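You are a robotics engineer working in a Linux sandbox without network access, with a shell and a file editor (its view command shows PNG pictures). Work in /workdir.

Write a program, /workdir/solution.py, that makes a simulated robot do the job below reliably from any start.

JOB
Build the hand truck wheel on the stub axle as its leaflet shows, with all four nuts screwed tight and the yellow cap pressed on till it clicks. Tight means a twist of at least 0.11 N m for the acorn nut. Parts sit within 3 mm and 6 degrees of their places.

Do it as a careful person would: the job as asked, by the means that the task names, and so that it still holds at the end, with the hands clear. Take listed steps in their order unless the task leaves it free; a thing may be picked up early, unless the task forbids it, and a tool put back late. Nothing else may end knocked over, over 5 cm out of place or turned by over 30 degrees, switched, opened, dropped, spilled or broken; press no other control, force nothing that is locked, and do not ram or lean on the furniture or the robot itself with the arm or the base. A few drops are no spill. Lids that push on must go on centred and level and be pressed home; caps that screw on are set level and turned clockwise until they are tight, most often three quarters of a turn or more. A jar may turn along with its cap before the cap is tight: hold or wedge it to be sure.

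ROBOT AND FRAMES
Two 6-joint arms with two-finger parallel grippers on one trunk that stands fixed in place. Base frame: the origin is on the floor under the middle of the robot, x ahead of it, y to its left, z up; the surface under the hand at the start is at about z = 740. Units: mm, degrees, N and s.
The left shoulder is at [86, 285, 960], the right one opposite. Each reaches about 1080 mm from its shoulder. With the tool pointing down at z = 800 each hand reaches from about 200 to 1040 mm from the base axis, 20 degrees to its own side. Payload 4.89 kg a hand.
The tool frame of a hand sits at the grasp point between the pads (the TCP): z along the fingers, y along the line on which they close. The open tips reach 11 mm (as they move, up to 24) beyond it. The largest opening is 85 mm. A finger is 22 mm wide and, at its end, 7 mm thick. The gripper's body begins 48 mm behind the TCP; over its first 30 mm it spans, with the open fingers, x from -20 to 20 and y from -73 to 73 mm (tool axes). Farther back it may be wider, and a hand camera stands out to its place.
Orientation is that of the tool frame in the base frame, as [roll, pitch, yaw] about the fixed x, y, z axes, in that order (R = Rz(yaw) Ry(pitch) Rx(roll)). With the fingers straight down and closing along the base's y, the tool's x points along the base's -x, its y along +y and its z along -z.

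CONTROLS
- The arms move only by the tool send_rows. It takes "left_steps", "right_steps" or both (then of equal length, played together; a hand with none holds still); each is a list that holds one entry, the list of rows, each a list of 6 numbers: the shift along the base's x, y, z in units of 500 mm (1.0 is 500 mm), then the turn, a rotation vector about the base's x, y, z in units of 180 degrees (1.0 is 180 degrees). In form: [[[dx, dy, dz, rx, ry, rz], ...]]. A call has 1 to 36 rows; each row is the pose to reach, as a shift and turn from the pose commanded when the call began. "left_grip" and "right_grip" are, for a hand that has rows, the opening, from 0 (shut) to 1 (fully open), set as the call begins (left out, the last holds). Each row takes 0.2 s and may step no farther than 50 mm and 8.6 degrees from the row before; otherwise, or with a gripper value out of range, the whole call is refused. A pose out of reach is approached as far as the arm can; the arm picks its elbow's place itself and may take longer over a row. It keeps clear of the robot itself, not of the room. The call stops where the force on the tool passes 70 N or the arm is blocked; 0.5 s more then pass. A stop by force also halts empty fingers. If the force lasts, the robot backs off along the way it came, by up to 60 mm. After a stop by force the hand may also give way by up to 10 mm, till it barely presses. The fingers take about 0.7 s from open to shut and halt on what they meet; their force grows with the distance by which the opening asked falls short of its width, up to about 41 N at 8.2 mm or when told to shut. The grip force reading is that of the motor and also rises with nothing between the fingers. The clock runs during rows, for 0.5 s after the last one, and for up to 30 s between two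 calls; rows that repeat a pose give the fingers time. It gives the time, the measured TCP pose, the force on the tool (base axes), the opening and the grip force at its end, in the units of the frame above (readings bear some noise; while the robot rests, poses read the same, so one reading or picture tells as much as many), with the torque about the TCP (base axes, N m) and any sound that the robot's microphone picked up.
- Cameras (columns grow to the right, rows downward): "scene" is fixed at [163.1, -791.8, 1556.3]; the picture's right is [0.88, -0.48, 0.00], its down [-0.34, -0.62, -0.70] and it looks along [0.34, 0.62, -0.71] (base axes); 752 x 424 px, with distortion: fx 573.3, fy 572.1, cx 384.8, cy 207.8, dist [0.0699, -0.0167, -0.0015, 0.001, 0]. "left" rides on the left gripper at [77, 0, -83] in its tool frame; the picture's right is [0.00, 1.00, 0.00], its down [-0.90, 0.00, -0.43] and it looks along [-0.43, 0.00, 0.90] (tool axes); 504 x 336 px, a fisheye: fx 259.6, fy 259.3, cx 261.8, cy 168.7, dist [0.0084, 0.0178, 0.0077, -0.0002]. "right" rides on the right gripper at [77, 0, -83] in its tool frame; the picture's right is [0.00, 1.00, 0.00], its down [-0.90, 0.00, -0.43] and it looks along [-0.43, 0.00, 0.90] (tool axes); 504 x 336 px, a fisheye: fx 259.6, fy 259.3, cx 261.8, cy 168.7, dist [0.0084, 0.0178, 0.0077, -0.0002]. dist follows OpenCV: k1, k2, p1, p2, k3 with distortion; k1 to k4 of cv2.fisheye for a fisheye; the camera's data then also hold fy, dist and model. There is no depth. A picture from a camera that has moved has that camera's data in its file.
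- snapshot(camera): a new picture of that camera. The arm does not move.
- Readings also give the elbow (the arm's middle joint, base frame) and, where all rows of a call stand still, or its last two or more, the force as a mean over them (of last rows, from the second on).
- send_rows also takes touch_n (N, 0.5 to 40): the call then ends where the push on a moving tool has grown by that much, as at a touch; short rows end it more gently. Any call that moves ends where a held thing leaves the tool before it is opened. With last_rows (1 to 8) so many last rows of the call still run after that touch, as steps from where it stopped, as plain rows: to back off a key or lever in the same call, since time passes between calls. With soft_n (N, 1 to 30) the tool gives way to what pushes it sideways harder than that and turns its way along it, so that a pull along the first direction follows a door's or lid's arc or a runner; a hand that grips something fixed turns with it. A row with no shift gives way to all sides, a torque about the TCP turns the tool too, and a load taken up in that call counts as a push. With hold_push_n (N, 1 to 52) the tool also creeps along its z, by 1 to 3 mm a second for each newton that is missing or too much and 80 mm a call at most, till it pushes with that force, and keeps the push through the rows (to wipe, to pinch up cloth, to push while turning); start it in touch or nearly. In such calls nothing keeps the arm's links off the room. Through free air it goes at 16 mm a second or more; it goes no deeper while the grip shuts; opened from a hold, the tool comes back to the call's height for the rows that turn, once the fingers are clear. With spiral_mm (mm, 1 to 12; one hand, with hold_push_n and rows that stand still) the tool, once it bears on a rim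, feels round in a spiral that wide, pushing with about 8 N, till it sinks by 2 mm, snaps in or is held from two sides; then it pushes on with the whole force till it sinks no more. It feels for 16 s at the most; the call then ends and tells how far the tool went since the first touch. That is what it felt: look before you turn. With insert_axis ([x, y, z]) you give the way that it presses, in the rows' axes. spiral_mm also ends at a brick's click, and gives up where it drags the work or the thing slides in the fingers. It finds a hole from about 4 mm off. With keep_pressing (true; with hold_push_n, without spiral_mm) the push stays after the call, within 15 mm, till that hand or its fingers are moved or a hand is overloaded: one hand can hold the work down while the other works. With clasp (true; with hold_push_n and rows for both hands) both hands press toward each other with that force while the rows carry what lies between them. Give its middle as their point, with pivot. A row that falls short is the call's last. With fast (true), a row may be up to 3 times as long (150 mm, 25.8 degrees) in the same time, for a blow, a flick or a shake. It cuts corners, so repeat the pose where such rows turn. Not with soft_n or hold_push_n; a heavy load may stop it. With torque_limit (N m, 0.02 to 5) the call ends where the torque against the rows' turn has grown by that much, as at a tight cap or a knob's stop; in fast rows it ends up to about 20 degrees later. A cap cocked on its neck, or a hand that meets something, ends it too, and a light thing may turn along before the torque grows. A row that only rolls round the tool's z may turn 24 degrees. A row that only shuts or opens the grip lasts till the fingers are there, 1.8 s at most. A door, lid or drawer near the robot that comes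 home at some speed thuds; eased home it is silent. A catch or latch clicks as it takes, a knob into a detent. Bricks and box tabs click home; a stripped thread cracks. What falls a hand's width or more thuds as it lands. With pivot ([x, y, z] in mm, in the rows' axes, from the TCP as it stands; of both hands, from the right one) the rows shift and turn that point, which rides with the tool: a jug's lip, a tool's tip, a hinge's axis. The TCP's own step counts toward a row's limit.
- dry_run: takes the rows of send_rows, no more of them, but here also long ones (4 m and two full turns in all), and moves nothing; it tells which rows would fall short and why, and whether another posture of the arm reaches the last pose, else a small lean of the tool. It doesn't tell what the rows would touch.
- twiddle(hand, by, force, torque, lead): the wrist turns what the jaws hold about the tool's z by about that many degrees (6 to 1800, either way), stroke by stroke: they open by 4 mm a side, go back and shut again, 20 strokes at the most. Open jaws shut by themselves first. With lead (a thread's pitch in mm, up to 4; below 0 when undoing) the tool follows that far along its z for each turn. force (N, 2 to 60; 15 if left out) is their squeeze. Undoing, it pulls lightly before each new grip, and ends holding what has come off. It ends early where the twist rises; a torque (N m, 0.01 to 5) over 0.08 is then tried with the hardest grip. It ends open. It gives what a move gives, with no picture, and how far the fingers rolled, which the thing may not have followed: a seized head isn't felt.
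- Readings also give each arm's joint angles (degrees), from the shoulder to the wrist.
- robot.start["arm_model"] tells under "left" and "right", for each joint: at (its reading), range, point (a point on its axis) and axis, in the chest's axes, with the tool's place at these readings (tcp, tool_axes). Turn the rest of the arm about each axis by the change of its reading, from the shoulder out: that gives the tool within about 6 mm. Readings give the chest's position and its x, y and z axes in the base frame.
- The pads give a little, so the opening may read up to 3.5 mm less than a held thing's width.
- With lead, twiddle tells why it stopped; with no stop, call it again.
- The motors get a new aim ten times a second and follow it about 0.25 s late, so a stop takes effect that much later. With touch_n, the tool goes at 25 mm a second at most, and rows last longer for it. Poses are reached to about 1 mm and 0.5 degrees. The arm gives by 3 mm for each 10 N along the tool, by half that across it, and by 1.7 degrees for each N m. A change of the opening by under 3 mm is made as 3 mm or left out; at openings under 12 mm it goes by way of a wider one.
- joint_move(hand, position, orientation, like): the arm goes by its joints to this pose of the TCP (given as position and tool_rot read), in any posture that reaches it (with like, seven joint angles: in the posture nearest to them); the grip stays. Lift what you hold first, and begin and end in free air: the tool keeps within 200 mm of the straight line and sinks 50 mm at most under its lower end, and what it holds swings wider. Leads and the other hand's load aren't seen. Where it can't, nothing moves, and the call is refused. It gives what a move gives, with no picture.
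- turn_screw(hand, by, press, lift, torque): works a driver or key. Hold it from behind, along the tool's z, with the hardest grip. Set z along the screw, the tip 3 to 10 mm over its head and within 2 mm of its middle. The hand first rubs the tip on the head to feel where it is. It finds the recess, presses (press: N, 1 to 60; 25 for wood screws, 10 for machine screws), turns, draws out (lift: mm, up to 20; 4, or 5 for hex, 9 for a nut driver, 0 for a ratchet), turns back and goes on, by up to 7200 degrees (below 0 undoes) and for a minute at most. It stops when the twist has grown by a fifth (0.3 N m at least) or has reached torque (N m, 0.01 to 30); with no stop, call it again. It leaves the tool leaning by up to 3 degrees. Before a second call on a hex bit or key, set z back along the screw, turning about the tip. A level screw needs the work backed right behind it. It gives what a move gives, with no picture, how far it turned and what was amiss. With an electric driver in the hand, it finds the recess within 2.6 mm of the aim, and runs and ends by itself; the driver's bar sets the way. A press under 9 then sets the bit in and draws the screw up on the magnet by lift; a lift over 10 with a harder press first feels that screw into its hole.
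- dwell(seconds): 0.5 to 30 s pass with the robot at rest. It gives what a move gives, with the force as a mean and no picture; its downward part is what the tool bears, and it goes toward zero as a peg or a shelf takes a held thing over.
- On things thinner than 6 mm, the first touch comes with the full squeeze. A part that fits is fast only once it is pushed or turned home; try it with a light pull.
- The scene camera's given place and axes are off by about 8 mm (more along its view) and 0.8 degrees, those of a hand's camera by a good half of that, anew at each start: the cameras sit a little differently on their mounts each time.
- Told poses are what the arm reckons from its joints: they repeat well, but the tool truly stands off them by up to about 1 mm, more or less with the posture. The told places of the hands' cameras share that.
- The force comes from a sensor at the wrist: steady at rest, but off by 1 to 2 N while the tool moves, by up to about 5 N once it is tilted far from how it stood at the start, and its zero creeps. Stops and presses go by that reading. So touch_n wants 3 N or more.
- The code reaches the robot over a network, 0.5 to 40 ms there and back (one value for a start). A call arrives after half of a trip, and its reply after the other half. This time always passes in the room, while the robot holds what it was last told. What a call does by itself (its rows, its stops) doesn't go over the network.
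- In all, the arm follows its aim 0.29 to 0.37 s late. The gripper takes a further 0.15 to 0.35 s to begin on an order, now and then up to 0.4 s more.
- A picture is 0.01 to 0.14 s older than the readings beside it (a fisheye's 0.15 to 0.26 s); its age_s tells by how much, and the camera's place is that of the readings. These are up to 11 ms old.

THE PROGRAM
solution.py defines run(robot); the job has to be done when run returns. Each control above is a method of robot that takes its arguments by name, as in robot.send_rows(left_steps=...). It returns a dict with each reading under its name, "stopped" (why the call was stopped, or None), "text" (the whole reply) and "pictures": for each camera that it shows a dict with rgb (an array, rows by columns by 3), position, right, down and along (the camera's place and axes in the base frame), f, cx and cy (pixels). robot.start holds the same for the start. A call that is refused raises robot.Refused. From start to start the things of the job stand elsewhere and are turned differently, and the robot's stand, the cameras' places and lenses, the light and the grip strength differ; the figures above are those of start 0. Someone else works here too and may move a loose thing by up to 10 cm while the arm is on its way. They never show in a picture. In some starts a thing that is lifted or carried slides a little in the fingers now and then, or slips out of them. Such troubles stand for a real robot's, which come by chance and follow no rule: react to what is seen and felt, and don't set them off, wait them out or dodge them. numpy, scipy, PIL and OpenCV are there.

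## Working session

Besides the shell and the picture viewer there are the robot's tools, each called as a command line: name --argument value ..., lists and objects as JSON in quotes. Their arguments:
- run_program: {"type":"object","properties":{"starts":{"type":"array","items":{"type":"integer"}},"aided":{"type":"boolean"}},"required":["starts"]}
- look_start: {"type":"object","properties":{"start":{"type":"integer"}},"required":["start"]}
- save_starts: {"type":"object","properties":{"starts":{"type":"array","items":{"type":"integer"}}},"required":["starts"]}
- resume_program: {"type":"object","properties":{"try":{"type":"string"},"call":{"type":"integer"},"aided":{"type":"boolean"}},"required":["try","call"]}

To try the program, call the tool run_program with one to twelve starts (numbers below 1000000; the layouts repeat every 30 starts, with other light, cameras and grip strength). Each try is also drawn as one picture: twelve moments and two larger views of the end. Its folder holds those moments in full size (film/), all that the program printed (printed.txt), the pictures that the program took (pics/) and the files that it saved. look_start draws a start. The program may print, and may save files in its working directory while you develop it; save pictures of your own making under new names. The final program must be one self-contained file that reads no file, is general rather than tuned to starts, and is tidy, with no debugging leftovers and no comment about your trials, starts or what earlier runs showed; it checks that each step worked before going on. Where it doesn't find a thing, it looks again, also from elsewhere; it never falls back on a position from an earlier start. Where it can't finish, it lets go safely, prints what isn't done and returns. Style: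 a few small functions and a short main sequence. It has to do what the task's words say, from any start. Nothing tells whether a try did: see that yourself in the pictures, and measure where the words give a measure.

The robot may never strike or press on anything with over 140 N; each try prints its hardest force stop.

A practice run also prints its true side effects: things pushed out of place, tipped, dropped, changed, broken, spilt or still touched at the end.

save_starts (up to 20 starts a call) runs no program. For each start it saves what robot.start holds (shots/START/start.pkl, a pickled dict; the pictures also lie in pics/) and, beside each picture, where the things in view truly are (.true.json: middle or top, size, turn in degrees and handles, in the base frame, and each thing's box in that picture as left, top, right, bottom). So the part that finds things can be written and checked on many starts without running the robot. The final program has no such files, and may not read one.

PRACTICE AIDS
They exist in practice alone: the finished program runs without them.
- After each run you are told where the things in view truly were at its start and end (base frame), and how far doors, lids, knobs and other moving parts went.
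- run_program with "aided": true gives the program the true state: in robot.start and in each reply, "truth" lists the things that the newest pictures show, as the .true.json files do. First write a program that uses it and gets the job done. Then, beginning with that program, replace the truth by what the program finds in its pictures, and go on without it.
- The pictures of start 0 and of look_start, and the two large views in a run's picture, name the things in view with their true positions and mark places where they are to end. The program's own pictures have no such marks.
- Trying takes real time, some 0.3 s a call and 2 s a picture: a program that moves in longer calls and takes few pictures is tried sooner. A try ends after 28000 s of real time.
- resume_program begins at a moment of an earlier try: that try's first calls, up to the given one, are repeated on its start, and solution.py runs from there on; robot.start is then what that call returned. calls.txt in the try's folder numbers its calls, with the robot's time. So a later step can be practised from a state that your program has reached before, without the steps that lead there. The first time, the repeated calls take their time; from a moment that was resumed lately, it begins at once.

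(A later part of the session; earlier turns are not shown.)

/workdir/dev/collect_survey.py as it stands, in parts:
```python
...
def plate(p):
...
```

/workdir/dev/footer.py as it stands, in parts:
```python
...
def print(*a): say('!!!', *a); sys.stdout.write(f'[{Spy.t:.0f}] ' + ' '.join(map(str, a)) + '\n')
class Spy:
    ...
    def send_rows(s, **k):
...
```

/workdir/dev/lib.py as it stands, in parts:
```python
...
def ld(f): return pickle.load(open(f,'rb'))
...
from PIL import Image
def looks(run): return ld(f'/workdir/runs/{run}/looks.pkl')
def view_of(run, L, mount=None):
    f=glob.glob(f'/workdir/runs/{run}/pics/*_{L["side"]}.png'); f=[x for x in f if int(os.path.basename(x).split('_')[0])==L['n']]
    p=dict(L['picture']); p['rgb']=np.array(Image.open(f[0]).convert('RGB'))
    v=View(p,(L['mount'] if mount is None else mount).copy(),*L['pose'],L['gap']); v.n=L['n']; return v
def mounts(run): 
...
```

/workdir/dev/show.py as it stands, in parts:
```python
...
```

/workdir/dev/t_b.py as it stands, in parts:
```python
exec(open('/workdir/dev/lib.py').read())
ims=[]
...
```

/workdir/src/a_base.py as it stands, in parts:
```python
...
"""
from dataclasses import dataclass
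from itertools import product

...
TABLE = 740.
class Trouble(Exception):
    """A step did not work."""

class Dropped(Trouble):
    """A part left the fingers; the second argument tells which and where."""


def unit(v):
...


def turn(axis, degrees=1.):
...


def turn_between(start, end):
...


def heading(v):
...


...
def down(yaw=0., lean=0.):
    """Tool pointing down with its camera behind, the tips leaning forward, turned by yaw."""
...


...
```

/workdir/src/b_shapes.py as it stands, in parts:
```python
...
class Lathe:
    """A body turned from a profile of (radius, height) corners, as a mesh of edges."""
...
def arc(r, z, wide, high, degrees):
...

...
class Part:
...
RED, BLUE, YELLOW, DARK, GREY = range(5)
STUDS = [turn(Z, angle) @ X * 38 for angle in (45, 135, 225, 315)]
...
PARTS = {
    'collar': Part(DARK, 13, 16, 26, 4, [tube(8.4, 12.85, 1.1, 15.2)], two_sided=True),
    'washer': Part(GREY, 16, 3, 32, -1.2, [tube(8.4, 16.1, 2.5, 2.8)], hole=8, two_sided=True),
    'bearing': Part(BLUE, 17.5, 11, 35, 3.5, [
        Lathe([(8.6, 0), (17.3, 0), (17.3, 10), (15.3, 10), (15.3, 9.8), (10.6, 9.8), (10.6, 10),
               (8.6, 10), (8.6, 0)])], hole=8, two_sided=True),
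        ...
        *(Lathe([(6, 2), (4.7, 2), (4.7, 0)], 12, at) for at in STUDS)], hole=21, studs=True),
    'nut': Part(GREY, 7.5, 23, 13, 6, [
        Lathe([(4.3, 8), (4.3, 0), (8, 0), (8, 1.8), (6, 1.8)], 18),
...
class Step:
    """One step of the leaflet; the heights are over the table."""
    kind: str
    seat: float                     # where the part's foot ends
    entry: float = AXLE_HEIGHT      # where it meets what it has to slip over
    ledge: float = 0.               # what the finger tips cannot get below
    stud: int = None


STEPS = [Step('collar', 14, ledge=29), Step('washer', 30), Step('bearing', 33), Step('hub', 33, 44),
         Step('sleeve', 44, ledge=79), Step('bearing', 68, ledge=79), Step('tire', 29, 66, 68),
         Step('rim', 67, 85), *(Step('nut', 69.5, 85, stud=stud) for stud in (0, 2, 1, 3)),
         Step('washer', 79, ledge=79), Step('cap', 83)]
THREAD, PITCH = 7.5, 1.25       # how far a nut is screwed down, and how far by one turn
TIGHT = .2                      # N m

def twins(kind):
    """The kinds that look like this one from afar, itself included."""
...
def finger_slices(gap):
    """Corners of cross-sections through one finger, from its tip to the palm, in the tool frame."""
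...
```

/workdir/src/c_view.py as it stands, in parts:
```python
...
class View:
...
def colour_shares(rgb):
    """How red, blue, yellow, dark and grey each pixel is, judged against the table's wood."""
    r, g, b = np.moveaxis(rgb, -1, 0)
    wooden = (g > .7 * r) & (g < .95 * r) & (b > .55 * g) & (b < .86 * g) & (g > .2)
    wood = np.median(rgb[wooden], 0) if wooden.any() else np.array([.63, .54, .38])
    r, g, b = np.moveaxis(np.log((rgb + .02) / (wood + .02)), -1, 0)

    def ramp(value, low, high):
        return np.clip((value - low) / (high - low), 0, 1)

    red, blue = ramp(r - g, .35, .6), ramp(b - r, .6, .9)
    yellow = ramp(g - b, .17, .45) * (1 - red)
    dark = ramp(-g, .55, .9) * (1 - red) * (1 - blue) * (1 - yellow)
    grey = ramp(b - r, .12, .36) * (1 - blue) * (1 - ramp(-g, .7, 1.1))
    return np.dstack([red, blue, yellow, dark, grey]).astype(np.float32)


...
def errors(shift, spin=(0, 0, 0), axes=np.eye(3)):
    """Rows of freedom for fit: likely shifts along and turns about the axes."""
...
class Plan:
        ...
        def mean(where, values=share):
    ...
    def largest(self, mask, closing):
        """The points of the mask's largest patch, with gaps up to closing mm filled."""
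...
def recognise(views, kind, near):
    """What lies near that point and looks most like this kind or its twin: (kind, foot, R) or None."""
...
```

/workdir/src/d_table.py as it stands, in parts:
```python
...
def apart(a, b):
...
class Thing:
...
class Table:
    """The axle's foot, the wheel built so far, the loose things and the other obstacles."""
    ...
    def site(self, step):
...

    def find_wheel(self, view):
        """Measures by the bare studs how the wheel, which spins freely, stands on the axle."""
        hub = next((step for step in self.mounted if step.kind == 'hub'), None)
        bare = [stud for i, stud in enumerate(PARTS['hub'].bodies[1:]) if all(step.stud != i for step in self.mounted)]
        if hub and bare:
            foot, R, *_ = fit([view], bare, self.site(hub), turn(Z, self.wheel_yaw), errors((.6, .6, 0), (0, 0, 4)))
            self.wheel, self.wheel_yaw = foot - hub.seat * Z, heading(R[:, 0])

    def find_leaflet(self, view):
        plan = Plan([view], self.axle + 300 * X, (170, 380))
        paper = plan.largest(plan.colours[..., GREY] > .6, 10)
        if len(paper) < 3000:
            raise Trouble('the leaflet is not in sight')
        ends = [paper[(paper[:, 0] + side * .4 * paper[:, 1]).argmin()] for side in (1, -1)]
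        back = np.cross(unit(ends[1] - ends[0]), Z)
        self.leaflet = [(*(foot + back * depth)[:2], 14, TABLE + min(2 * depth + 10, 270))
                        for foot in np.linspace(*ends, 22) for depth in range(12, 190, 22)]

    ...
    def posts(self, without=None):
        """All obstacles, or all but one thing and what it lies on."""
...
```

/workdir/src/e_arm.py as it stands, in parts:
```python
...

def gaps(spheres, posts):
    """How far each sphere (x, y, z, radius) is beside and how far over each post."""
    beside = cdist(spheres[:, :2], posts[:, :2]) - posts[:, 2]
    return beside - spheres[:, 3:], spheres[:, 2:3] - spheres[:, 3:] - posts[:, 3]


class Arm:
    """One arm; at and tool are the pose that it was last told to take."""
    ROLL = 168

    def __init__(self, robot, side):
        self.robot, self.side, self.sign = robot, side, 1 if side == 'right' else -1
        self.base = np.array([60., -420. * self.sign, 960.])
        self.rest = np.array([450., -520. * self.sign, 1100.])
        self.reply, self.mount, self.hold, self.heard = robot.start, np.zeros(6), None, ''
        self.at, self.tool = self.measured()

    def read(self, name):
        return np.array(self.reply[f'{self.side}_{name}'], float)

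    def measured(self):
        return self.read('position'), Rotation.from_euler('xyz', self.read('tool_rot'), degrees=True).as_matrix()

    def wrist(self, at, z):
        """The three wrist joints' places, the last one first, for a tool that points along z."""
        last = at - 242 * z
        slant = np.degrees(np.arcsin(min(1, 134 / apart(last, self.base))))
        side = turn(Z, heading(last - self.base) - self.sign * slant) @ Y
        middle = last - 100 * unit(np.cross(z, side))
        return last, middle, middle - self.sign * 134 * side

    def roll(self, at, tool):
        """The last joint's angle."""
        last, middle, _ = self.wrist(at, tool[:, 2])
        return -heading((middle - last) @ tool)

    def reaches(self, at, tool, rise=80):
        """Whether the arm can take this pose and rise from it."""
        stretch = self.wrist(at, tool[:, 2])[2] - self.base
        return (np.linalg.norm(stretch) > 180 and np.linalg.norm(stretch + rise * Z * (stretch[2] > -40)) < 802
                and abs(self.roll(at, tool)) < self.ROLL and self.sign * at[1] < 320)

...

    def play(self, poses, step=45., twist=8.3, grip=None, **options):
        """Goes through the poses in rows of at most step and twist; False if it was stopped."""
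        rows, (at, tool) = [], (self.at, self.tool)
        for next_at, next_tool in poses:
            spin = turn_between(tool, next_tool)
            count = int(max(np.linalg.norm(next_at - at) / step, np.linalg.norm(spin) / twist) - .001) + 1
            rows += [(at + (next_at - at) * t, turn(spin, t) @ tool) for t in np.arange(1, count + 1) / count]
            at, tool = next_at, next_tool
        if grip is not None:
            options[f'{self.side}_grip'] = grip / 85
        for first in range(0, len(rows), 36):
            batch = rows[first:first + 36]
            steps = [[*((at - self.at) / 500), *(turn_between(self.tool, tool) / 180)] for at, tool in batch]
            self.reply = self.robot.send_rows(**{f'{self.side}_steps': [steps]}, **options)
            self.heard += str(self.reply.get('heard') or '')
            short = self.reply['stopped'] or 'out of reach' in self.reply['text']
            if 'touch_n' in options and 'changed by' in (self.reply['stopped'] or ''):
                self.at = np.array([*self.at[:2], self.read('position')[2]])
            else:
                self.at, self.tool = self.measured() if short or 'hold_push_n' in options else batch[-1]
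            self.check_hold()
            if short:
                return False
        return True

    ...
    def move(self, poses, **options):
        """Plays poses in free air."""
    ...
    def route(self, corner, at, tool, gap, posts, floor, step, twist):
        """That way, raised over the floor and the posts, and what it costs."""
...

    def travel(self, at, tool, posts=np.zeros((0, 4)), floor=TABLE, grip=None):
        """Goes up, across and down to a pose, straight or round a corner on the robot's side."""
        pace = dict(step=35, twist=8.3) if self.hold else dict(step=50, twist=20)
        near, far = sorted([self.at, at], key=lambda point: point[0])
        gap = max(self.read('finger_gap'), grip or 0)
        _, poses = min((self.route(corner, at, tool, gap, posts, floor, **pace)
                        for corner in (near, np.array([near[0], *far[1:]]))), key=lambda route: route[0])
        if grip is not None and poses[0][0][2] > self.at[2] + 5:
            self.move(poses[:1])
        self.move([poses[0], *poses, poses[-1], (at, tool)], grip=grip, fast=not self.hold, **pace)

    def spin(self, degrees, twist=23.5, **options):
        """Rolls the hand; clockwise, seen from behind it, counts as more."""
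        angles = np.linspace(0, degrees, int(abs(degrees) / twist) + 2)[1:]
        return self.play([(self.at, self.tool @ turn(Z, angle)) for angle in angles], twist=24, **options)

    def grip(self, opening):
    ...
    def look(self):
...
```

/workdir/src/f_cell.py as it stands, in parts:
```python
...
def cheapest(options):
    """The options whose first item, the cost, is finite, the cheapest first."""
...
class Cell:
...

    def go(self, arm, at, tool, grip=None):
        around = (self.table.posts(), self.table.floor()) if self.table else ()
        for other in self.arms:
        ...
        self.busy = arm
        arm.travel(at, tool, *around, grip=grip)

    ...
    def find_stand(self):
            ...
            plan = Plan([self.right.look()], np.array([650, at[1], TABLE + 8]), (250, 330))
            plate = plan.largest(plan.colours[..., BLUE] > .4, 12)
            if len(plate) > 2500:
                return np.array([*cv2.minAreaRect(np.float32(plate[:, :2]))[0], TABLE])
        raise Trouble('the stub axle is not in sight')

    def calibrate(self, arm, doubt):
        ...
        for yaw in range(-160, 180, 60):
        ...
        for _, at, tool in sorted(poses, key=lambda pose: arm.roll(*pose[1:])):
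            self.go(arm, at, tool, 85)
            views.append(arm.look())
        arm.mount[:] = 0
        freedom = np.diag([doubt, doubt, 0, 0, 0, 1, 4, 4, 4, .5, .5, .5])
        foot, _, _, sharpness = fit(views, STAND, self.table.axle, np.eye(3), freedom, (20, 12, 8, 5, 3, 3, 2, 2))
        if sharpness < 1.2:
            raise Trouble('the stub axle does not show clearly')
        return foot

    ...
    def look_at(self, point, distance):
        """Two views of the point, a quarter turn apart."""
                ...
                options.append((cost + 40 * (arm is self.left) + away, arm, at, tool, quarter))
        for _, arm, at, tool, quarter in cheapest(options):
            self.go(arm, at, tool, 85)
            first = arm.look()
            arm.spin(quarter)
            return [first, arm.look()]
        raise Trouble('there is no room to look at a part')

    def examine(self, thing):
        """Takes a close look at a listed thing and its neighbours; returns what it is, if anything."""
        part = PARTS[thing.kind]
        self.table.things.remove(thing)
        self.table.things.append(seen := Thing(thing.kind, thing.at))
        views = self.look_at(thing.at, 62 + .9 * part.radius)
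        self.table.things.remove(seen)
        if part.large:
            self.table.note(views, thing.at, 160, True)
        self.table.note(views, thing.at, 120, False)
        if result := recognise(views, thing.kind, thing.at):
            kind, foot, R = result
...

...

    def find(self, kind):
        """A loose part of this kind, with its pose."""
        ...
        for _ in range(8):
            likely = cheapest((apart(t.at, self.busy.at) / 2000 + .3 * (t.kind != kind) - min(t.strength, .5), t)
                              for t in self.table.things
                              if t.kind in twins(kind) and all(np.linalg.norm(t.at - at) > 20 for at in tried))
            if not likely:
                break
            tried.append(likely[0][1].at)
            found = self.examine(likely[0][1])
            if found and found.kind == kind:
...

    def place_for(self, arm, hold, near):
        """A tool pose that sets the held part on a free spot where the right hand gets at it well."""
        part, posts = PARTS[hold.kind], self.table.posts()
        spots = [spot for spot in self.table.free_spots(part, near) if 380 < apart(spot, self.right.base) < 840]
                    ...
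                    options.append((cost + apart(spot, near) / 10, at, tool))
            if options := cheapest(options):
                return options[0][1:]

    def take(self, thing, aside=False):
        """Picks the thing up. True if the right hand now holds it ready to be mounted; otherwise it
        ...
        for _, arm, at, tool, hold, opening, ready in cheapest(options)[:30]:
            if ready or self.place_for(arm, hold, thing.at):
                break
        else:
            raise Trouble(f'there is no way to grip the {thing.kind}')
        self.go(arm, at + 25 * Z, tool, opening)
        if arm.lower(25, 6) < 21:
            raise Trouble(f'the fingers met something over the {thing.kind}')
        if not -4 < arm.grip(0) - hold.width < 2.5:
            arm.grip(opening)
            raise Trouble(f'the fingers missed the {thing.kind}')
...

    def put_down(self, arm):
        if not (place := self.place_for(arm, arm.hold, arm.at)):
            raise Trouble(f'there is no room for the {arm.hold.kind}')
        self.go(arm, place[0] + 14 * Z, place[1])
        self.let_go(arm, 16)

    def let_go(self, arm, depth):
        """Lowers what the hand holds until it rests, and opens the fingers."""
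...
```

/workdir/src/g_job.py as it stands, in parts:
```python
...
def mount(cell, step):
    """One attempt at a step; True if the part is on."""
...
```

```bash
cd /workdir; head -12 runs/016_start39/calls.txt; python3 - <<'E'
s=open('dev/lib.py').read()
s=s.replace("""def looks(run): return ld(f'/workdir/runs/{run}/looks.pkl')""","""def looks(run):
    Ls=ld(f'/workdir/runs/{run}/looks.pkl'); fs=sorted((f for f in glob.glob(f'/workdir/runs/{run}/pics/*.png') if not os.path.basename(f).startswith('000')),key=lambda f:int(os.path.basename(f).split('_')[0]))
    if len(fs)!=len(Ls): print('pics',len(fs),'looks',len(Ls))
    for L,f in zip(Ls,fs): L['file']=f
    return Ls""")
s=s.replace("""    f=glob.glob(f'/workdir/runs/{run}/pics/*_{L["side"]}.png'); f=[x for x in f if int(os.path.basename(x).split('_')[0])==L['n']]\n""","")
s=s.replace("Image.open(f[0])","Image.open(L['file'])")
open('dev/lib.py','w').write(s)
E
python3 dev/t_b.py
```

```text
1 2.8 s send_rows
2 5.0 s send_rows
3 5.0 s snapshot
4 8.4 s send_rows
5 11.4 s send_rows
6 11.4 s snapshot
7 13.7 s send_rows
8 13.7 s snapshot
9 17.1 s send_rows
10 19.5 s send_rows
11 19.5 s snapshot
12 21.7 s send_rows
016_start39 [('bearing', [0.24]), ('washer', [0.37]), ('nut', [0.27, 0.22])]
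016_start30 [('bearing', [0.36]), ('washer', [0.41]), ('nut', [0.44, 0.35])]
```

View /workdir/out/b.png

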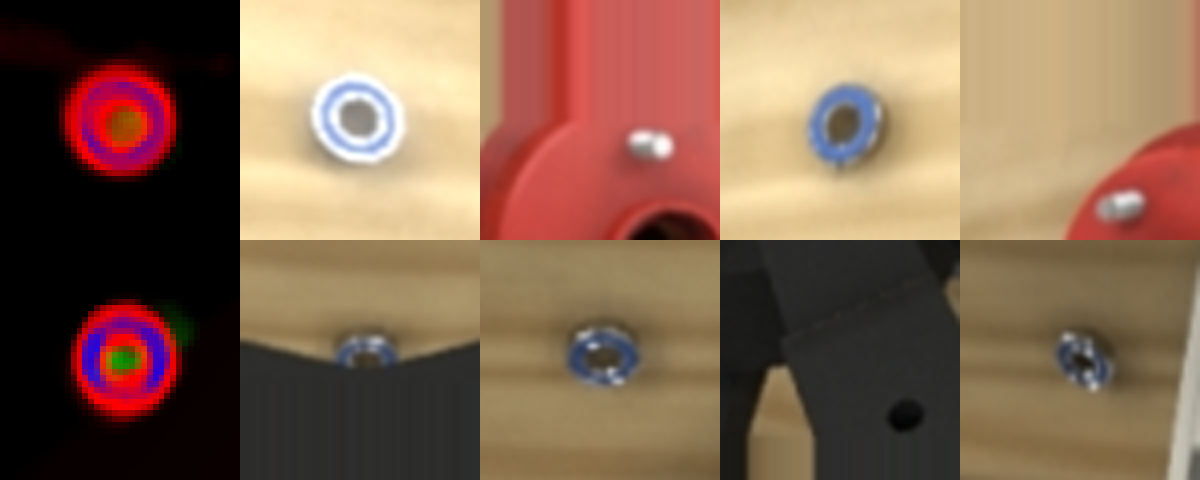

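```bash
cd /workdir; cp -r src src_v1; python3 - <<'E'
import re
def edit(path, pairs):
    s=open(path).read()
    for a,b in pairs:
        assert s.count(a)==1,(path,a,s.count(a))
        s=s.replace(a,b)
    open(path,'w').write(s)
edit('src/a_base.py',[
("from dataclasses import dataclass\n","from contextlib import suppress\nfrom dataclasses import dataclass\n"),
('''class Dropped(Trouble):''','''class Unreachable(Trouble):
    """The arm cannot take a way; it has not moved."""


class Dropped(Trouble):'''),
])
edit('src/b_shapes.py',[
("Part(GREY, 16, 3, 32, -1.2,","Part(GREY, 16, 3, 32, -2.5,"),
("Part(GREY, 7.5, 23, 13, 6, [","Part(GREY, 7.5, 23, 13, 4, ["),
("*(Step('nut', 69.5, 85, stud=stud) for stud in (0, 2, 1, 3)),","*(Step('nut', 77, 85, stud=stud) for stud in (0, 2, 1, 3)),"),
("    seat: float                     # where the part's foot ends\n","    seat: float                     # where the part's foot comes to rest\n"),
("""THREAD, PITCH = 7.5, 1.25       # how far a nut is screwed down, and how far by one turn
""","""HUB = STEPS[3]
THREAD, PITCH = 7.5, 1.25       # how far a nut is screwed down from there, and how far by one turn
SCREWED_NUTS = [Lathe([(8, 0), (8, 1.8), (7, 1.8), (7, 17.2), *arc(0, 17.3, 5.8, 5.7, range(0, 91, 30))],
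                      12, at + 36.5 * Z) for at in STUDS]
"""),
])
edit('src/c_view.py',[
("red, blue = ramp(r - g, .35, .6), ramp(b - r, .6, .9)","red, blue = ramp(r - g, .35, .6), cv2.dilate(ramp(b - r, .6, .9), np.ones((2, 2)))"),
])
s=open('src/d_table.py').read()
a=s.index("    def find_wheel"); b=s.index("    def find_leaflet")
s=s[:a]+'''    def find_wheel(self, view, skip=None):
        """Measures by its studs and nuts how the wheel, which spins freely, stands on the axle."""
        if HUB not in self.mounted:
            return
        bodies = [SCREWED_NUTS[i] if any(step.stud == i for step in self.mounted) else stud
                  for i, stud in enumerate(PARTS['hub'].bodies[1:]) if i != skip]
        fits = [fit([view], bodies, self.site(HUB), turn(Z, self.wheel_yaw + change), errors((.6, .6, 0), (0, 0, 3)), (6, 3, 2))
                for change in range(-40, 41, 5)]
        foot, R, _, sharpness = max(fits, key=lambda result: result[3])
        if sharpness < 1.1:
            raise Trouble('the studs do not show clearly')
        self.wheel, self.wheel_yaw = foot - HUB.seat * Z, heading(R[:, 0])

'''+s[b:]
open('src/d_table.py','w').write(s)
E
cat > dev/t_w.py <<'E'
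exec(open('/workdir/dev/lib.py').read())
for run in sys.argv[1:]:
    S=ld(f'/workdir/runs/{run}/states.pkl'); out=[]
    for L in looks(run):
        who=L['who'][-1]
        if who not in('aim','is_seated'): continue
        s=S[max(k for k in S if k<L['n'])]; step=STEPS[min(s['done'],13)]
        if s['done']<3 or (who=='aim' and step.stud is None): continue
        hub=[t for t in L['truth'] if 'hub' in t['name']]
        if not hub: continue
        tb=Table(s['axle']); tb.mounted=STEPS[:s['done']+(who=='is_seated')]; v=view_of(run,L)
        res=[]
        for skip in ([None,step.stud] if step.stud is not None else [None]):
            sh=[]; f0=fit
            def fit(*a):
                r=f0(*a); sh.append((r[3],heading(r[1][:,0]))); return r
            tb.wheel_yaw=0
            try: tb.find_wheel(v,skip)
            except Trouble: pass
            fit=f0; best=max(sh); second=max(x for x,y in sh if abs(y-best[1])>5)
            res.append(f"{(best[1]-hub[0]['yaw']+45)%90-45:+.1f} s{best[0]:.1f}/{second:.1f} d{(tb.wheel-hub[0]['centre'])[:2].round(1)}")
        print(run[-2:],who[:3],step.kind,step.stud,(hub[0]['yaw']+45)%90-45,' | '.join(res))
E
export OMP_NUM_THREADS=1; (python3 dev/t_w.py 016_start30 016_start31 016_start32 > out/w1.txt &  python3 dev/t_w.py 016_start33 016_start37 > out/w2.txt; wait); cat out/w1.txt out/w2.txt; python3 dev/t_b.py
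```

```text
30 is_ hub None -1.0 +0.5 s2.2/1.0 d[0.9 0.6]
30 is_ sleeve None -1.0 +0.7 s2.1/1.0 d[1.  0.6]
30 is_ bearing None -1.0 +0.8 s2.4/1.0 d[0.9 0.4]
30 is_ tire None -1.0 +0.4 s2.2/1.2 d[-0.5  1.1]
30 is_ rim None -1.0 +0.8 s2.1/1.1 d[-0.9  1.3]
30 aim nut 0 -1.0 +0.6 s2.4/1.0 d[0.2 0.9] | +0.6 s2.3/0.9 d[0.2 0.9]
30 is_ nut 0 -5.0 -0.1 s1.5/0.8 d[0.7 0.2] | -0.1 s1.9/0.9 d[0.5 0.1]
30 aim nut 2 -5.0 +1.0 s2.0/1.0 d[0.6 0.8] | +0.8 s1.9/1.1 d[0.5 0.6]
30 is_ nut 2 -8.0 +1.2 s1.6/1.0 d[0.7 0.3] | +0.2 s1.8/0.9 d[0.5 1. ]
30 aim nut 1 -8.0 +1.4 s1.6/0.7 d[1.  1.5] | +1.8 s1.5/0.7 d[0.6 1.3]
30 is_ nut 1 -9.0 +1.7 s1.5/0.9 d[0.6 0.3] | +1.5 s1.6/1.0 d[0.8 0.2]
30 aim nut 3 -9.0 +0.3 s1.8/1.2 d[0.6 1.1] | -0.3 s1.7/1.3 d[0.3 0.8]
30 aim nut 3 -7.0 +0.1 s1.6/1.1 d[0.6 1.1] | +0.0 s1.6/1.0 d[0.5 1.2]
30 aim nut 3 -9.0 +0.2 s1.6/1.0 d[1.1 1. ] | -0.2 s1.5/1.0 d[1. 1.]
30 aim nut 3 -7.0 +0.7 s1.6/0.9 d[0.3 1.4] | +0.2 s1.6/0.9 d[0.3 1.5]
31 is_ hub None 0.0 -0.3 s2.1/1.1 d[-0.4 -0.4]
31 is_ sleeve None 0.0 -0.2 s2.1/1.1 d[-0.1 -0.5]
31 is_ bearing None 0.0 -0.3 s2.0/1.0 d[-0.1 -0.4]
31 is_ tire None 0.0 -0.3 s2.1/1.1 d[-0.2 -1.5]
31 is_ rim None 0.0 +0.2 s2.3/1.1 d[-0.3 -1.2]
31 aim nut 0 0.0 -0.0 s2.1/0.9 d[-0.8 -1. ] | -0.0 s2.2/1.0 d[-0.9 -1. ]
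31 is_ nut 0 -15.0 -0.2 s1.7/0.9 d[-0.6  0. ] | -0.7 s2.1/1.0 d[-0.5 -0.5]
31 aim nut 2 -15.0 -0.4 s1.6/1.0 d[-0.7 -0.7] | -0.3 s1.5/1.0 d[-0.5 -0.8]
32 is_ hub None 1.0 -1.2 s2.1/1.1 d[ 1.1 -1.3]
32 is_ sleeve None 1.0 -0.8 s1.9/0.9 d[ 0.7 -2.1]
32 is_ bearing None 1.0 -1.0 s2.2/1.1 d[ 1.3 -1.6]
32 is_ tire None 0.0 -0.3 s2.1/1.2 d[ 0.2 -1.5]
32 is_ rim None 0.0 -0.5 s2.2/1.1 d[ 0.1 -1.5]
32 aim nut 0 0.0 -0.7 s1.9/1.1 d[ 0.1 -1.5] | -0.6 s1.8/1.1 d[-0.  -1.6]
32 is_ nut 0 -7.0 -1.0 s1.6/0.9 d[-0.3 -0.9] | -1.1 s1.7/1.0 d[-0.2 -1.2]
32 aim nut 2 -7.0 -0.7 s1.9/1.0 d[ 0.7 -1.3] | -0.4 s1.8/1.1 d[ 0.7 -1.4]
32 is_ nut 2 -6.0 +0.3 s1.7/1.1 d[ 1.6 -1. ] | +0.4 s1.9/1.1 d[ 1.5 -1.2]
32 aim nut 1 -6.0 +0.5 s1.6/0.9 d[ 1.2 -2. ] | +0.4 s1.5/1.0 d[ 1.3 -2.1]
32 is_ nut 1 -6.0 -2.2 s1.6/1.2 d[ 1.4 -2.7] | -1.5 s1.7/1.3 d[ 1.6 -3. ]
32 aim nut 3 -6.0 -1.8 s1.6/1.0 d[ 1.1 -1.1] | -1.1 s1.5/1.0 d[ 0.4 -1.1]
32 is_ nut 3 -6.0 -1.8 s1.6/1.0 d[ 1.3 -0.7] | -2.1 s1.6/1.1 d[ 1.1 -1.2]
32 is_ washer None -6.0 -0.5 s1.4/1.0 d[ 1.2 -1.5]
32 is_ cap None -6.0 -2.4 s1.5/1.1 d[ 0.9 -0.7]
33 is_ hub None 0.0 +0.3 s2.0/1.0 d[ 0.  -1.1]
33 is_ sleeve None 0.0 +0.3 s1.7/0.8 d[ 0.5 -1. ]
33 is_ bearing None 0.0 +0.3 s2.0/1.0 d[ 0.5 -1. ]
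33 is_ tire None 0.0 -0.2 s1.9/1.1 d[ 0.4 -0.7]
33 is_ rim None 0.0 +0.1 s1.7/0.9 d[-0.1 -1.2]
33 aim nut 0 0.0 -0.2 s1.7/0.9 d[ 0.2 -0.4] | -0.1 s1.7/1.0 d[ 0.1 -0.4]
33 is_ nut 0 -5.0 -0.7 s1.4/0.8 d[-0.1  0. ] | -0.7 s1.7/1.0 d[-0.1 -0. ]
33 aim nut 2 -5.0 -0.4 s1.4/0.9 d[-0.1 -0.3] | +0.2 s1.3/0.9 d[ 0.7 -0. ]
33 is_ nut 2 -6.0 -1.8 s1.4/0.9 d[ 0.8 -0.2] | -1.3 s1.5/1.0 d[ 1.  -0.3]
33 aim nut 1 -6.0 -1.9 s1.3/0.7 d[ 0.3 -0.3] | -2.2 s1.3/0.9 d[ 0.5 -0.2]
33 is_ nut 1 -4.0 -1.9 s1.3/0.8 d[ 1.6 -0.6] | -2.7 s1.3/0.8 d[ 1.8 -0. ]
33 aim nut 3 -4.0 -1.2 s1.4/1.1 d[ 1.4 -0. ] | +1.7 s1.3/1.3 d[ 1.3 -0.1]
33 is_ nut 3 -4.0 -2.2 s1.3/1.0 d[0.6 0. ] | -2.8 s1.4/1.0 d[0.2 0.1]
33 is_ washer None -4.0 +1.0 s1.4/1.1 d[1.4 0.4]
33 is_ cap None -4.0 +1.9 s1.3/0.9 d[0.9 0. ]
37 is_ hub None 0.0 -0.1 s2.5/1.2 d[ 0.7 -0. ]
37 is_ sleeve None 0.0 -0.0 s2.3/1.1 d[ 1.2 -0.2]
37 is_ bearing None 0.0 +0.0 s2.4/1.0 d[1. 0.]
37 is_ tire None 0.0 -0.1 s2.3/1.2 d[0.8 0.6]
37 is_ rim None 0.0 -0.3 s2.3/1.1 d[0.8 1. ]
37 aim nut 0 0.0 -0.6 s1.9/1.0 d[0.7 0.3] | -0.5 s1.9/1.0 d[0.6 0.3]
37 is_ nut 0 -3.0 -0.0 s1.7/1.0 d[0.8 0.8] | -0.8 s1.8/1.1 d[0.3 0.5]
37 aim nut 2 -3.0 -0.3 s1.9/0.9 d[0.3 0.9] | -0.0 s1.8/1.0 d[0.3 0.7]
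37 is_ nut 2 -8.0 -0.4 s1.7/1.0 d[0.8 1.2] | -0.1 s2.0/1.1 d[0.8 1.1]
37 aim nut 1 -8.0 +0.5 s1.6/1.0 d[1.1 0.7] | +0.9 s1.6/1.1 d[0.9 0.6]
37 is_ nut 1 -9.0 -0.5 s1.6/0.9 d[1.2 0.5] | -0.4 s1.7/1.0 d[1.3 0.4]
37 aim nut 3 -9.0 -0.7 s1.7/1.3 d[0.9 1. ] | -0.3 s1.7/1.3 d[0.9 1.2]
37 aim nut 3 -10.0 +0.1 s1.6/0.8 d[0.5 0.6] | -0.3 s1.6/0.9 d[0.3 0.7]
37 is_ nut 3 -15.0 +2.3 s1.5/1.2 d[1.5 0.6] | -0.4 s1.6/0.9 d[0.  0.1]
37 is_ washer None -15.0 +1.0 s1.4/1.0 d[ 0.9 -0.2]
37 is_ cap None -15.0 +3.6 s1.3/1.0 d[ 1.9 -0.9]
016_start39 [('bearing', [0.37]), ('washer', [0.31]), ('nut', [0.24, 0.19])]
016_start30 [('bearing', [0.54]), ('washer', [0.35]), ('nut', [0.44, 0.32])]
```

```bash
cd /workdir; cat > dev/ed.py <<'E'
def edit(path, pairs):
    path='/workdir/'+path; s=open(path).read()
    for a,b in pairs:
        assert s.count(a)==1,(path,a,s.count(a))
        s=s.replace(a,b)
    open(path,'w').write(s)
def between(path,a,b,new):
    path='/workdir/'+path; s=open(path).read(); assert s.count(a)==1,(a,s.count(a)); i=s.index(a); j=s.index(b,i+1) if b else len(s)
    open(path,'w').write(s[:i]+new+s[j:])
E
python3 - <<'E'
import sys; sys.path.insert(0,'dev')
from ed import *
edit('src/b_shapes.py',[
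("Part(GREY, 7.5, 23, 13, 4, [","Part(GREY, 7.5, 23, 13, 3, ["),
("*(Step('nut', 77, 85, stud=stud) for stud in (0, 2, 1, 3)),","*(Step('nut', 69.5, 85, drive=7.5, stud=stud) for stud in (0, 2, 1, 3)),"),
("Step('cap', 83)]","Step('cap', 83, drive=2)]"),
("# where the part's foot comes to rest\n","# where the part's foot ends\n"),
("    stud: int = None\n","    drive: float = 0.               # how far it is screwed or pressed to get to its seat\n    stud: int = None\n"),
("THREAD, PITCH = 7.5, 1.25       # how far a nut is screwed down from there, and how far by one turn\n","PITCH = 1.25\n"),
])
between('src/d_table.py',"    def find_wheel","    def find_leaflet",'''    def find_wheel(self, view, nuts):
        """Measures how the wheel, which spins freely, stands; nuts tells which studs bear one."""
        def match(bodies, yaw, spans):
            return fit([view], bodies, self.site(HUB), turn(Z, yaw), errors((.6, .6, 0), (0, 0, 3)), spans)

        bare = [stud for i, stud in enumerate(PARTS['hub'].bodies[1:]) if i not in nuts]
        bodies = bare + [SCREWED_NUTS[i] for i in nuts]
        foot, R, _, sharpness = max((match(bodies, self.wheel_yaw + change, (6, 3, 2)) for change in range(-40, 41, 5)),
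                                    key=lambda result: result[3])
        if sharpness < 1.1:
            raise Trouble('the studs do not show clearly')
        if bare:
            foot, R, *_ = match(bare, heading(R[:, 0]), (4, 3, 2))
        self.wheel, self.wheel_yaw = foot - HUB.seat * Z, heading(R[:, 0])

''')
between('src/e_arm.py',"def gaps(","    def read(",'''def gaps(spheres, posts):
    """How far each sphere (x, y, z, radius) is beside and how far over each post."""
    beside = cdist(spheres[:, :2], posts[:, :2]) - posts[:, 2]
    return beside - spheres[:, 3:], spheres[:, 2:3] - spheres[:, 3:] - posts[:, 3]


def clearance(spheres, others):
    return (cdist(spheres[:, :3], others[:, :3]) - spheres[:, 3:] - others[:, 3]).min()


def hand_spheres(at, tool, gap, hold=None):
    """The fingers, the palm, the camera and what is held as rows of (x, y, z, radius)."""
    slices = finger_slices(gap)
    corners = np.vstack([*slices, *(slices[1:] + slices[:-1]) / 2])
    points = [corners * scale for scale in product((1, 0), (1, -1), (1,))]
    if hold:
        part = PARTS[hold.kind]
        shell = [(x, y, z) for r in (part.radius, part.radius / 2) for z in (0, part.height)
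                 for x, y in arc(0, 0, r, r, range(0, 360, 20))]
        points.append(shell @ hold.R.T + hold.foot)
    local = np.vstack([np.pad(np.vstack(points), [(0, 0), (0, 1)]),
                       (80, 0, -100, 32), *((0, 0, z, 42) for z in (-105, -145, -185))])
    return np.column_stack([local[:, :3] @ tool.T + at, local[:, 3]])


class Arm:
    """One arm; at and tool are the pose that it was last told to take."""
    ROLL, UPPER_ARM, FOREARM = 168, 425, 392

    def __init__(self, robot, side):
        self.robot, self.side, self.sign = robot, side, 1 if side == 'right' else -1
        self.base = np.array([60., -420. * self.sign, 960.])
        self.rest = np.array([450., -520. * self.sign, 1100.])
        self.other = self.spheres(self.rest, down(), 85) * [1, -1, 1, 1]
        self.reply, self.mount, self.hold, self.heard = robot.start, np.zeros(6), None, ''
        self.at, self.tool = self.measured()

''')
between('src/e_arm.py',"    def reaches(","    def play(",'''    def limbs(self, at, tool):
        """Spheres along the upper arm, the forearm and the wrist."""
        last, middle, first = self.wrist(at, tool[:, 2])
        length, ahead = np.linalg.norm(first - self.base), unit(first - self.base)
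        along = min((length ** 2 + self.UPPER_ARM ** 2 - self.FOREARM ** 2) / (2 * length), self.UPPER_ARM)
        elbow = self.base + along * ahead + (self.UPPER_ARM ** 2 - along ** 2) ** .5 * unit(Z - ahead[2] * ahead)
        points = [*np.linspace(self.base, elbow, 7) + middle - first, *np.linspace(elbow, first, 8), middle, last]
        return np.column_stack([points, [80, *[65] * 7, *[50] * 6, 65, 65, 65]])

    def spheres(self, at, tool, gap, hold=None):
        return np.vstack([hand_spheres(at, tool, gap, hold), self.limbs(at, tool)])

    def reaches(self, at, tool, rise=80):
        """Whether the arm can take this pose, rise from it and open the hand without meeting the robot."""
        stretch = self.wrist(at, tool[:, 2])[2] - self.base
        if (np.linalg.norm(stretch) < 180 or np.linalg.norm(stretch + rise * Z * (stretch[2] > -40)) > 802
                or abs(self.roll(at, tool)) > self.ROLL):
            return False
        hand, limbs = hand_spheres(at, tool, 85), self.limbs(at, tool)
        return clearance(hand, limbs[:-2]) > 10 and clearance(np.vstack([hand, limbs]), self.other) > 25

    def rows(self, poses):
        steps = [[*((at - self.at) / 500), *(turn_between(self.tool, tool) / 180)] for at, tool in poses]
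        return {f'{self.side}_steps': [steps]}

''')
edit('src/e_arm.py',[
("""            steps = [[*((at - self.at) / 500), *(turn_between(self.tool, tool) / 180)] for at, tool in batch]
            self.reply = self.robot.send_rows(**{f'{self.side}_steps': [steps]}, **options)
""","""            self.reply = self.robot.send_rows(**self.rows(batch), **options)
"""),])
between('src/e_arm.py',"    def travel(","    def spin(",'''    def travel(self, at, tool, posts=np.zeros((0, 4)), floor=TABLE, grip=None, hover=0):
        """Goes up, across and down to hover over a pose, straight or round a corner on the robot's side."""
        pace = dict(step=35, twist=8.3) if self.hold else dict(step=50, twist=20)
        near, far = sorted([self.at, over := at + hover * Z], key=lambda point: point[0])
        gap = max(self.read('finger_gap'), grip or 0)
        _, poses = min((self.route(corner, over, tool, gap, posts, floor, **pace)
                        for corner in (near, np.array([near[0], *far[1:]]))), key=lambda route: route[0])
        trial = [*poses[::len(poses) // 32 + 1], poses[-1], (at, tool)]
        if 'every row is in reach' not in self.robot.dry_run(**self.rows(trial))['text']:
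            raise Unreachable(f'the {self.side} arm cannot get there')
        if grip is not None and poses[0][0][2] > self.at[2] + 5:
            self.move(poses[:1])
        self.move([poses[0], *poses, poses[-1], (over, tool)], grip=grip, fast=not self.hold, **pace)

''')
edit('src/f_cell.py',[
("    def go(self, arm, at, tool, grip=None):","    def go(self, arm, at, tool, grip=None, hover=0):"),
("        arm.travel(at, tool, *around, grip=grip)","        arm.travel(at, tool, *around, grip=grip, hover=hover)"),
("""            plate = plan.largest(plan.colours[..., BLUE] > .4, 12)
            if len(plate) > 2500:
                return np.array([*cv2.minAreaRect(np.float32(plate[:, :2]))[0], TABLE])
""","""            plate = cv2.blur(plan.colours[..., BLUE], (int(140 / plan.CELL) + 1, int(100 / plan.CELL) + 1))
            if plate.max() > .6:
                return plan.points[plate > plate.max() - .02].mean(0) - 8 * Z
"""),
("""            self.go(arm, at, tool, 85)
            views.append(arm.look())
        arm.mount[:] = 0
""","""            with suppress(Unreachable):
                self.go(arm, at, tool, 85)
                views.append(arm.look())
        arm.mount[:] = 0
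"""),
("        if sharpness < 1.2:\n            raise Trouble('the stub axle","        if sharpness < 1.35:\n            raise Trouble('the stub axle"),
("""        for _, arm, at, tool, quarter in cheapest(options):
            self.go(arm, at, tool, 85)
            first = arm.look()
            arm.spin(quarter)
            return [first, arm.look()]
""","""        for _, arm, at, tool, quarter in cheapest(options)[:30]:
            with suppress(Unreachable):
                self.go(arm, at, tool, 85)
                first = arm.look()
                arm.spin(quarter)
                return [first, arm.look()]
"""),
("""    def examine(self, thing):
        \"\"\"Takes a close look at a listed thing and its neighbours; returns what it is, if anything.\"\"\"
        part = PARTS[thing.kind]
        self.table.things.remove(thing)
        self.table.things.append(seen := Thing(thing.kind, thing.at))
        views = self.look_at(thing.at, 62 + .9 * part.radius)
        self.table.things.remove(seen)
""","""    def examine(self, thing, kind):
        \"\"\"Looks closely at a listed thing and its neighbours; returns it if it is of this kind or a twin.\"\"\"
        part = PARTS[kind]
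        views = self.look_at(thing.at, 62 + .9 * part.radius)
        self.table.things.remove(thing)
"""),
("recognise(views, thing.kind, thing.at):","recognise(views, kind, thing.at):"),
("""            likely = cheapest((apart(t.at, self.busy.at) / 2000 + .3 * (t.kind != kind) - min(t.strength, .5), t)
                              for t in self.table.things
                              if t.kind in twins(kind) and all(np.linalg.norm(t.at - at) > 20 for at in tried))
""","""            likely = cheapest((self.doubt(thing, kind), thing) for thing in self.table.things
                              if all(np.linalg.norm(thing.at - at) > 20 for at in tried))
"""),
("self.examine(likely[0][1])","self.examine(likely[0][1], kind)"),
("    def find(self, kind):",'''    def doubt(self, thing, kind):
        """What speaks against looking at the thing for this kind; other colours count after setbacks only."""
        if thing.kind in twins(kind):
            return apart(thing.at, self.busy.at) / 2000 + .3 * (thing.kind != kind) - min(thing.strength, .5)
        alike = PARTS[thing.kind].large == PARTS[kind].large
        return self.random.uniform(1, 2) - thing.strength if alike and self.setbacks > 1 else np.inf

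    def find(self, kind):'''),
("""    def place_for(self, arm, hold, near):
        \"\"\"A tool pose that sets the held part on a free spot where the right hand gets at it well.\"\"\"
""","""    def places(self, arm, hold, near):
        \"\"\"Tool poses that set the held part on a free spot where the right hand gets at it well.\"\"\"
"""),
("""            if options := cheapest(options):
                return options[0][1:]
""","""            yield from (option[1:] for option in cheapest(options)[:4])
"""),
("""            if ready or self.place_for(arm, hold, thing.at):
                break
""","""            if ready or next(self.places(arm, hold, thing.at), None):
                with suppress(Unreachable):
                    self.go(arm, at, tool, opening, hover=25)
                    break
"""),
("        self.go(arm, at + 25 * Z, tool, opening)\n",""),
("        if not -4 < arm.grip(0) - hold.width < 2.5:\n","        if not -4 < arm.grip(0) - hold.width < hold.excess:\n"),
("""        if not (place := self.place_for(arm, arm.hold, arm.at)):
            raise Trouble(f'there is no room for the {arm.hold.kind}')
        self.go(arm, place[0] + 14 * Z, place[1])
        self.let_go(arm, 16)
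""","""        for at, tool in self.places(arm, arm.hold, arm.at):
            with suppress(Unreachable):
                self.go(arm, at, tool, hover=14)
                return self.let_go(arm, 16)
        raise Trouble(f'there is no room for the {arm.hold.kind}')
"""),
])
E
grep -n "grip_at" -A12 src/f_cell.py | head -40
```

```text
5:def grip_at(kind, foot, frame, lean, height, floor=-np.inf, spin=None):
6-    """(tool point, tool, hold) for fingers that close along the frame's y and lean from its z, the
7-    low corner of their tips at a height over the foot and not under the floor. With a spin, the
8-    frame is that far from the way that the part's foot points as it lies."""
9-    part, tool = PARTS[kind], frame @ down(0, lean)
10-    width = part.height if spin in (90, 270) else part.width
11-    slack = (kind != 'washer') * np.array([np.clip(lean / 6, -5, 5), 0, 11 * abs(np.sin(np.radians(lean)))])
12-    tip = foot + frame @ (slack + [0, part.wall, height])
13-    tip[2] = max(tip[2], floor + 11 * abs(tool[2, 0]))
14-    at = tip - tool[:, 2] * tip_reach(width)
15-    return at, tool, Hold(kind, width, (foot - at) @ tool, tool.T @ frame, (0, 0) if spin is None else (-spin, 25))
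16-
17-
--
27:            yield abs(lean) / 2, *grip_at(kind, foot, R @ turn(Z, spin), lean, height)
28-    elif tilt(R) < 120:
29-        top = foot + R[:, 2] * part.height
30-        for (end, frame), lean in product([(foot, R), (top, R @ turn(X, 180))][:1 + part.two_sided], (-65, -55)):
31:            yield 1, *grip_at(kind, end, frame @ turn(Z, heading(frame[2])), lean, 1.5, floor + 1.5)
32-        # Where it cannot be stood up from here, it is first laid down elsewhere.
33-        under = np.array([*(foot + top)[:2] / 2, floor])
34-        for spin, lean in product((0, 90, 180, 270), (0, -15, 15, -30, 30)):
35-            frame = turn(Z, heading(foot - top) + spin)
36:            yield 60 + spin % 180 / 3, *grip_at(kind, under, frame, lean, 1.5, spin=spin)
37-
38-
39-def cheapest(options):
40-    """The options whose first item, the cost, is finite, the cheapest first."""
41-    return sorted((option for option in options if option[0] < np.inf), key=lambda option: option[0])
42-
43-
44-class Cell:
45-    """The two arms at the table; one works while the other rests."""
46-
47-    def __init__(self, robot):
48-        self.arms = self.right, self.left = Arm(robot, 'right'), Arm(robot, 'left')
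--
197:                    again = grip_at(hold.kind, spot, turn(Z, yaw + hold.next_grip[0]), hold.next_grip[1], max(part.tips, 2))
198-                    cost += self.effort(self.right, *again[:2], part.width + 40, posts)
199-                    options.append((cost + apart(spot, near) / 10, at, tool))
```

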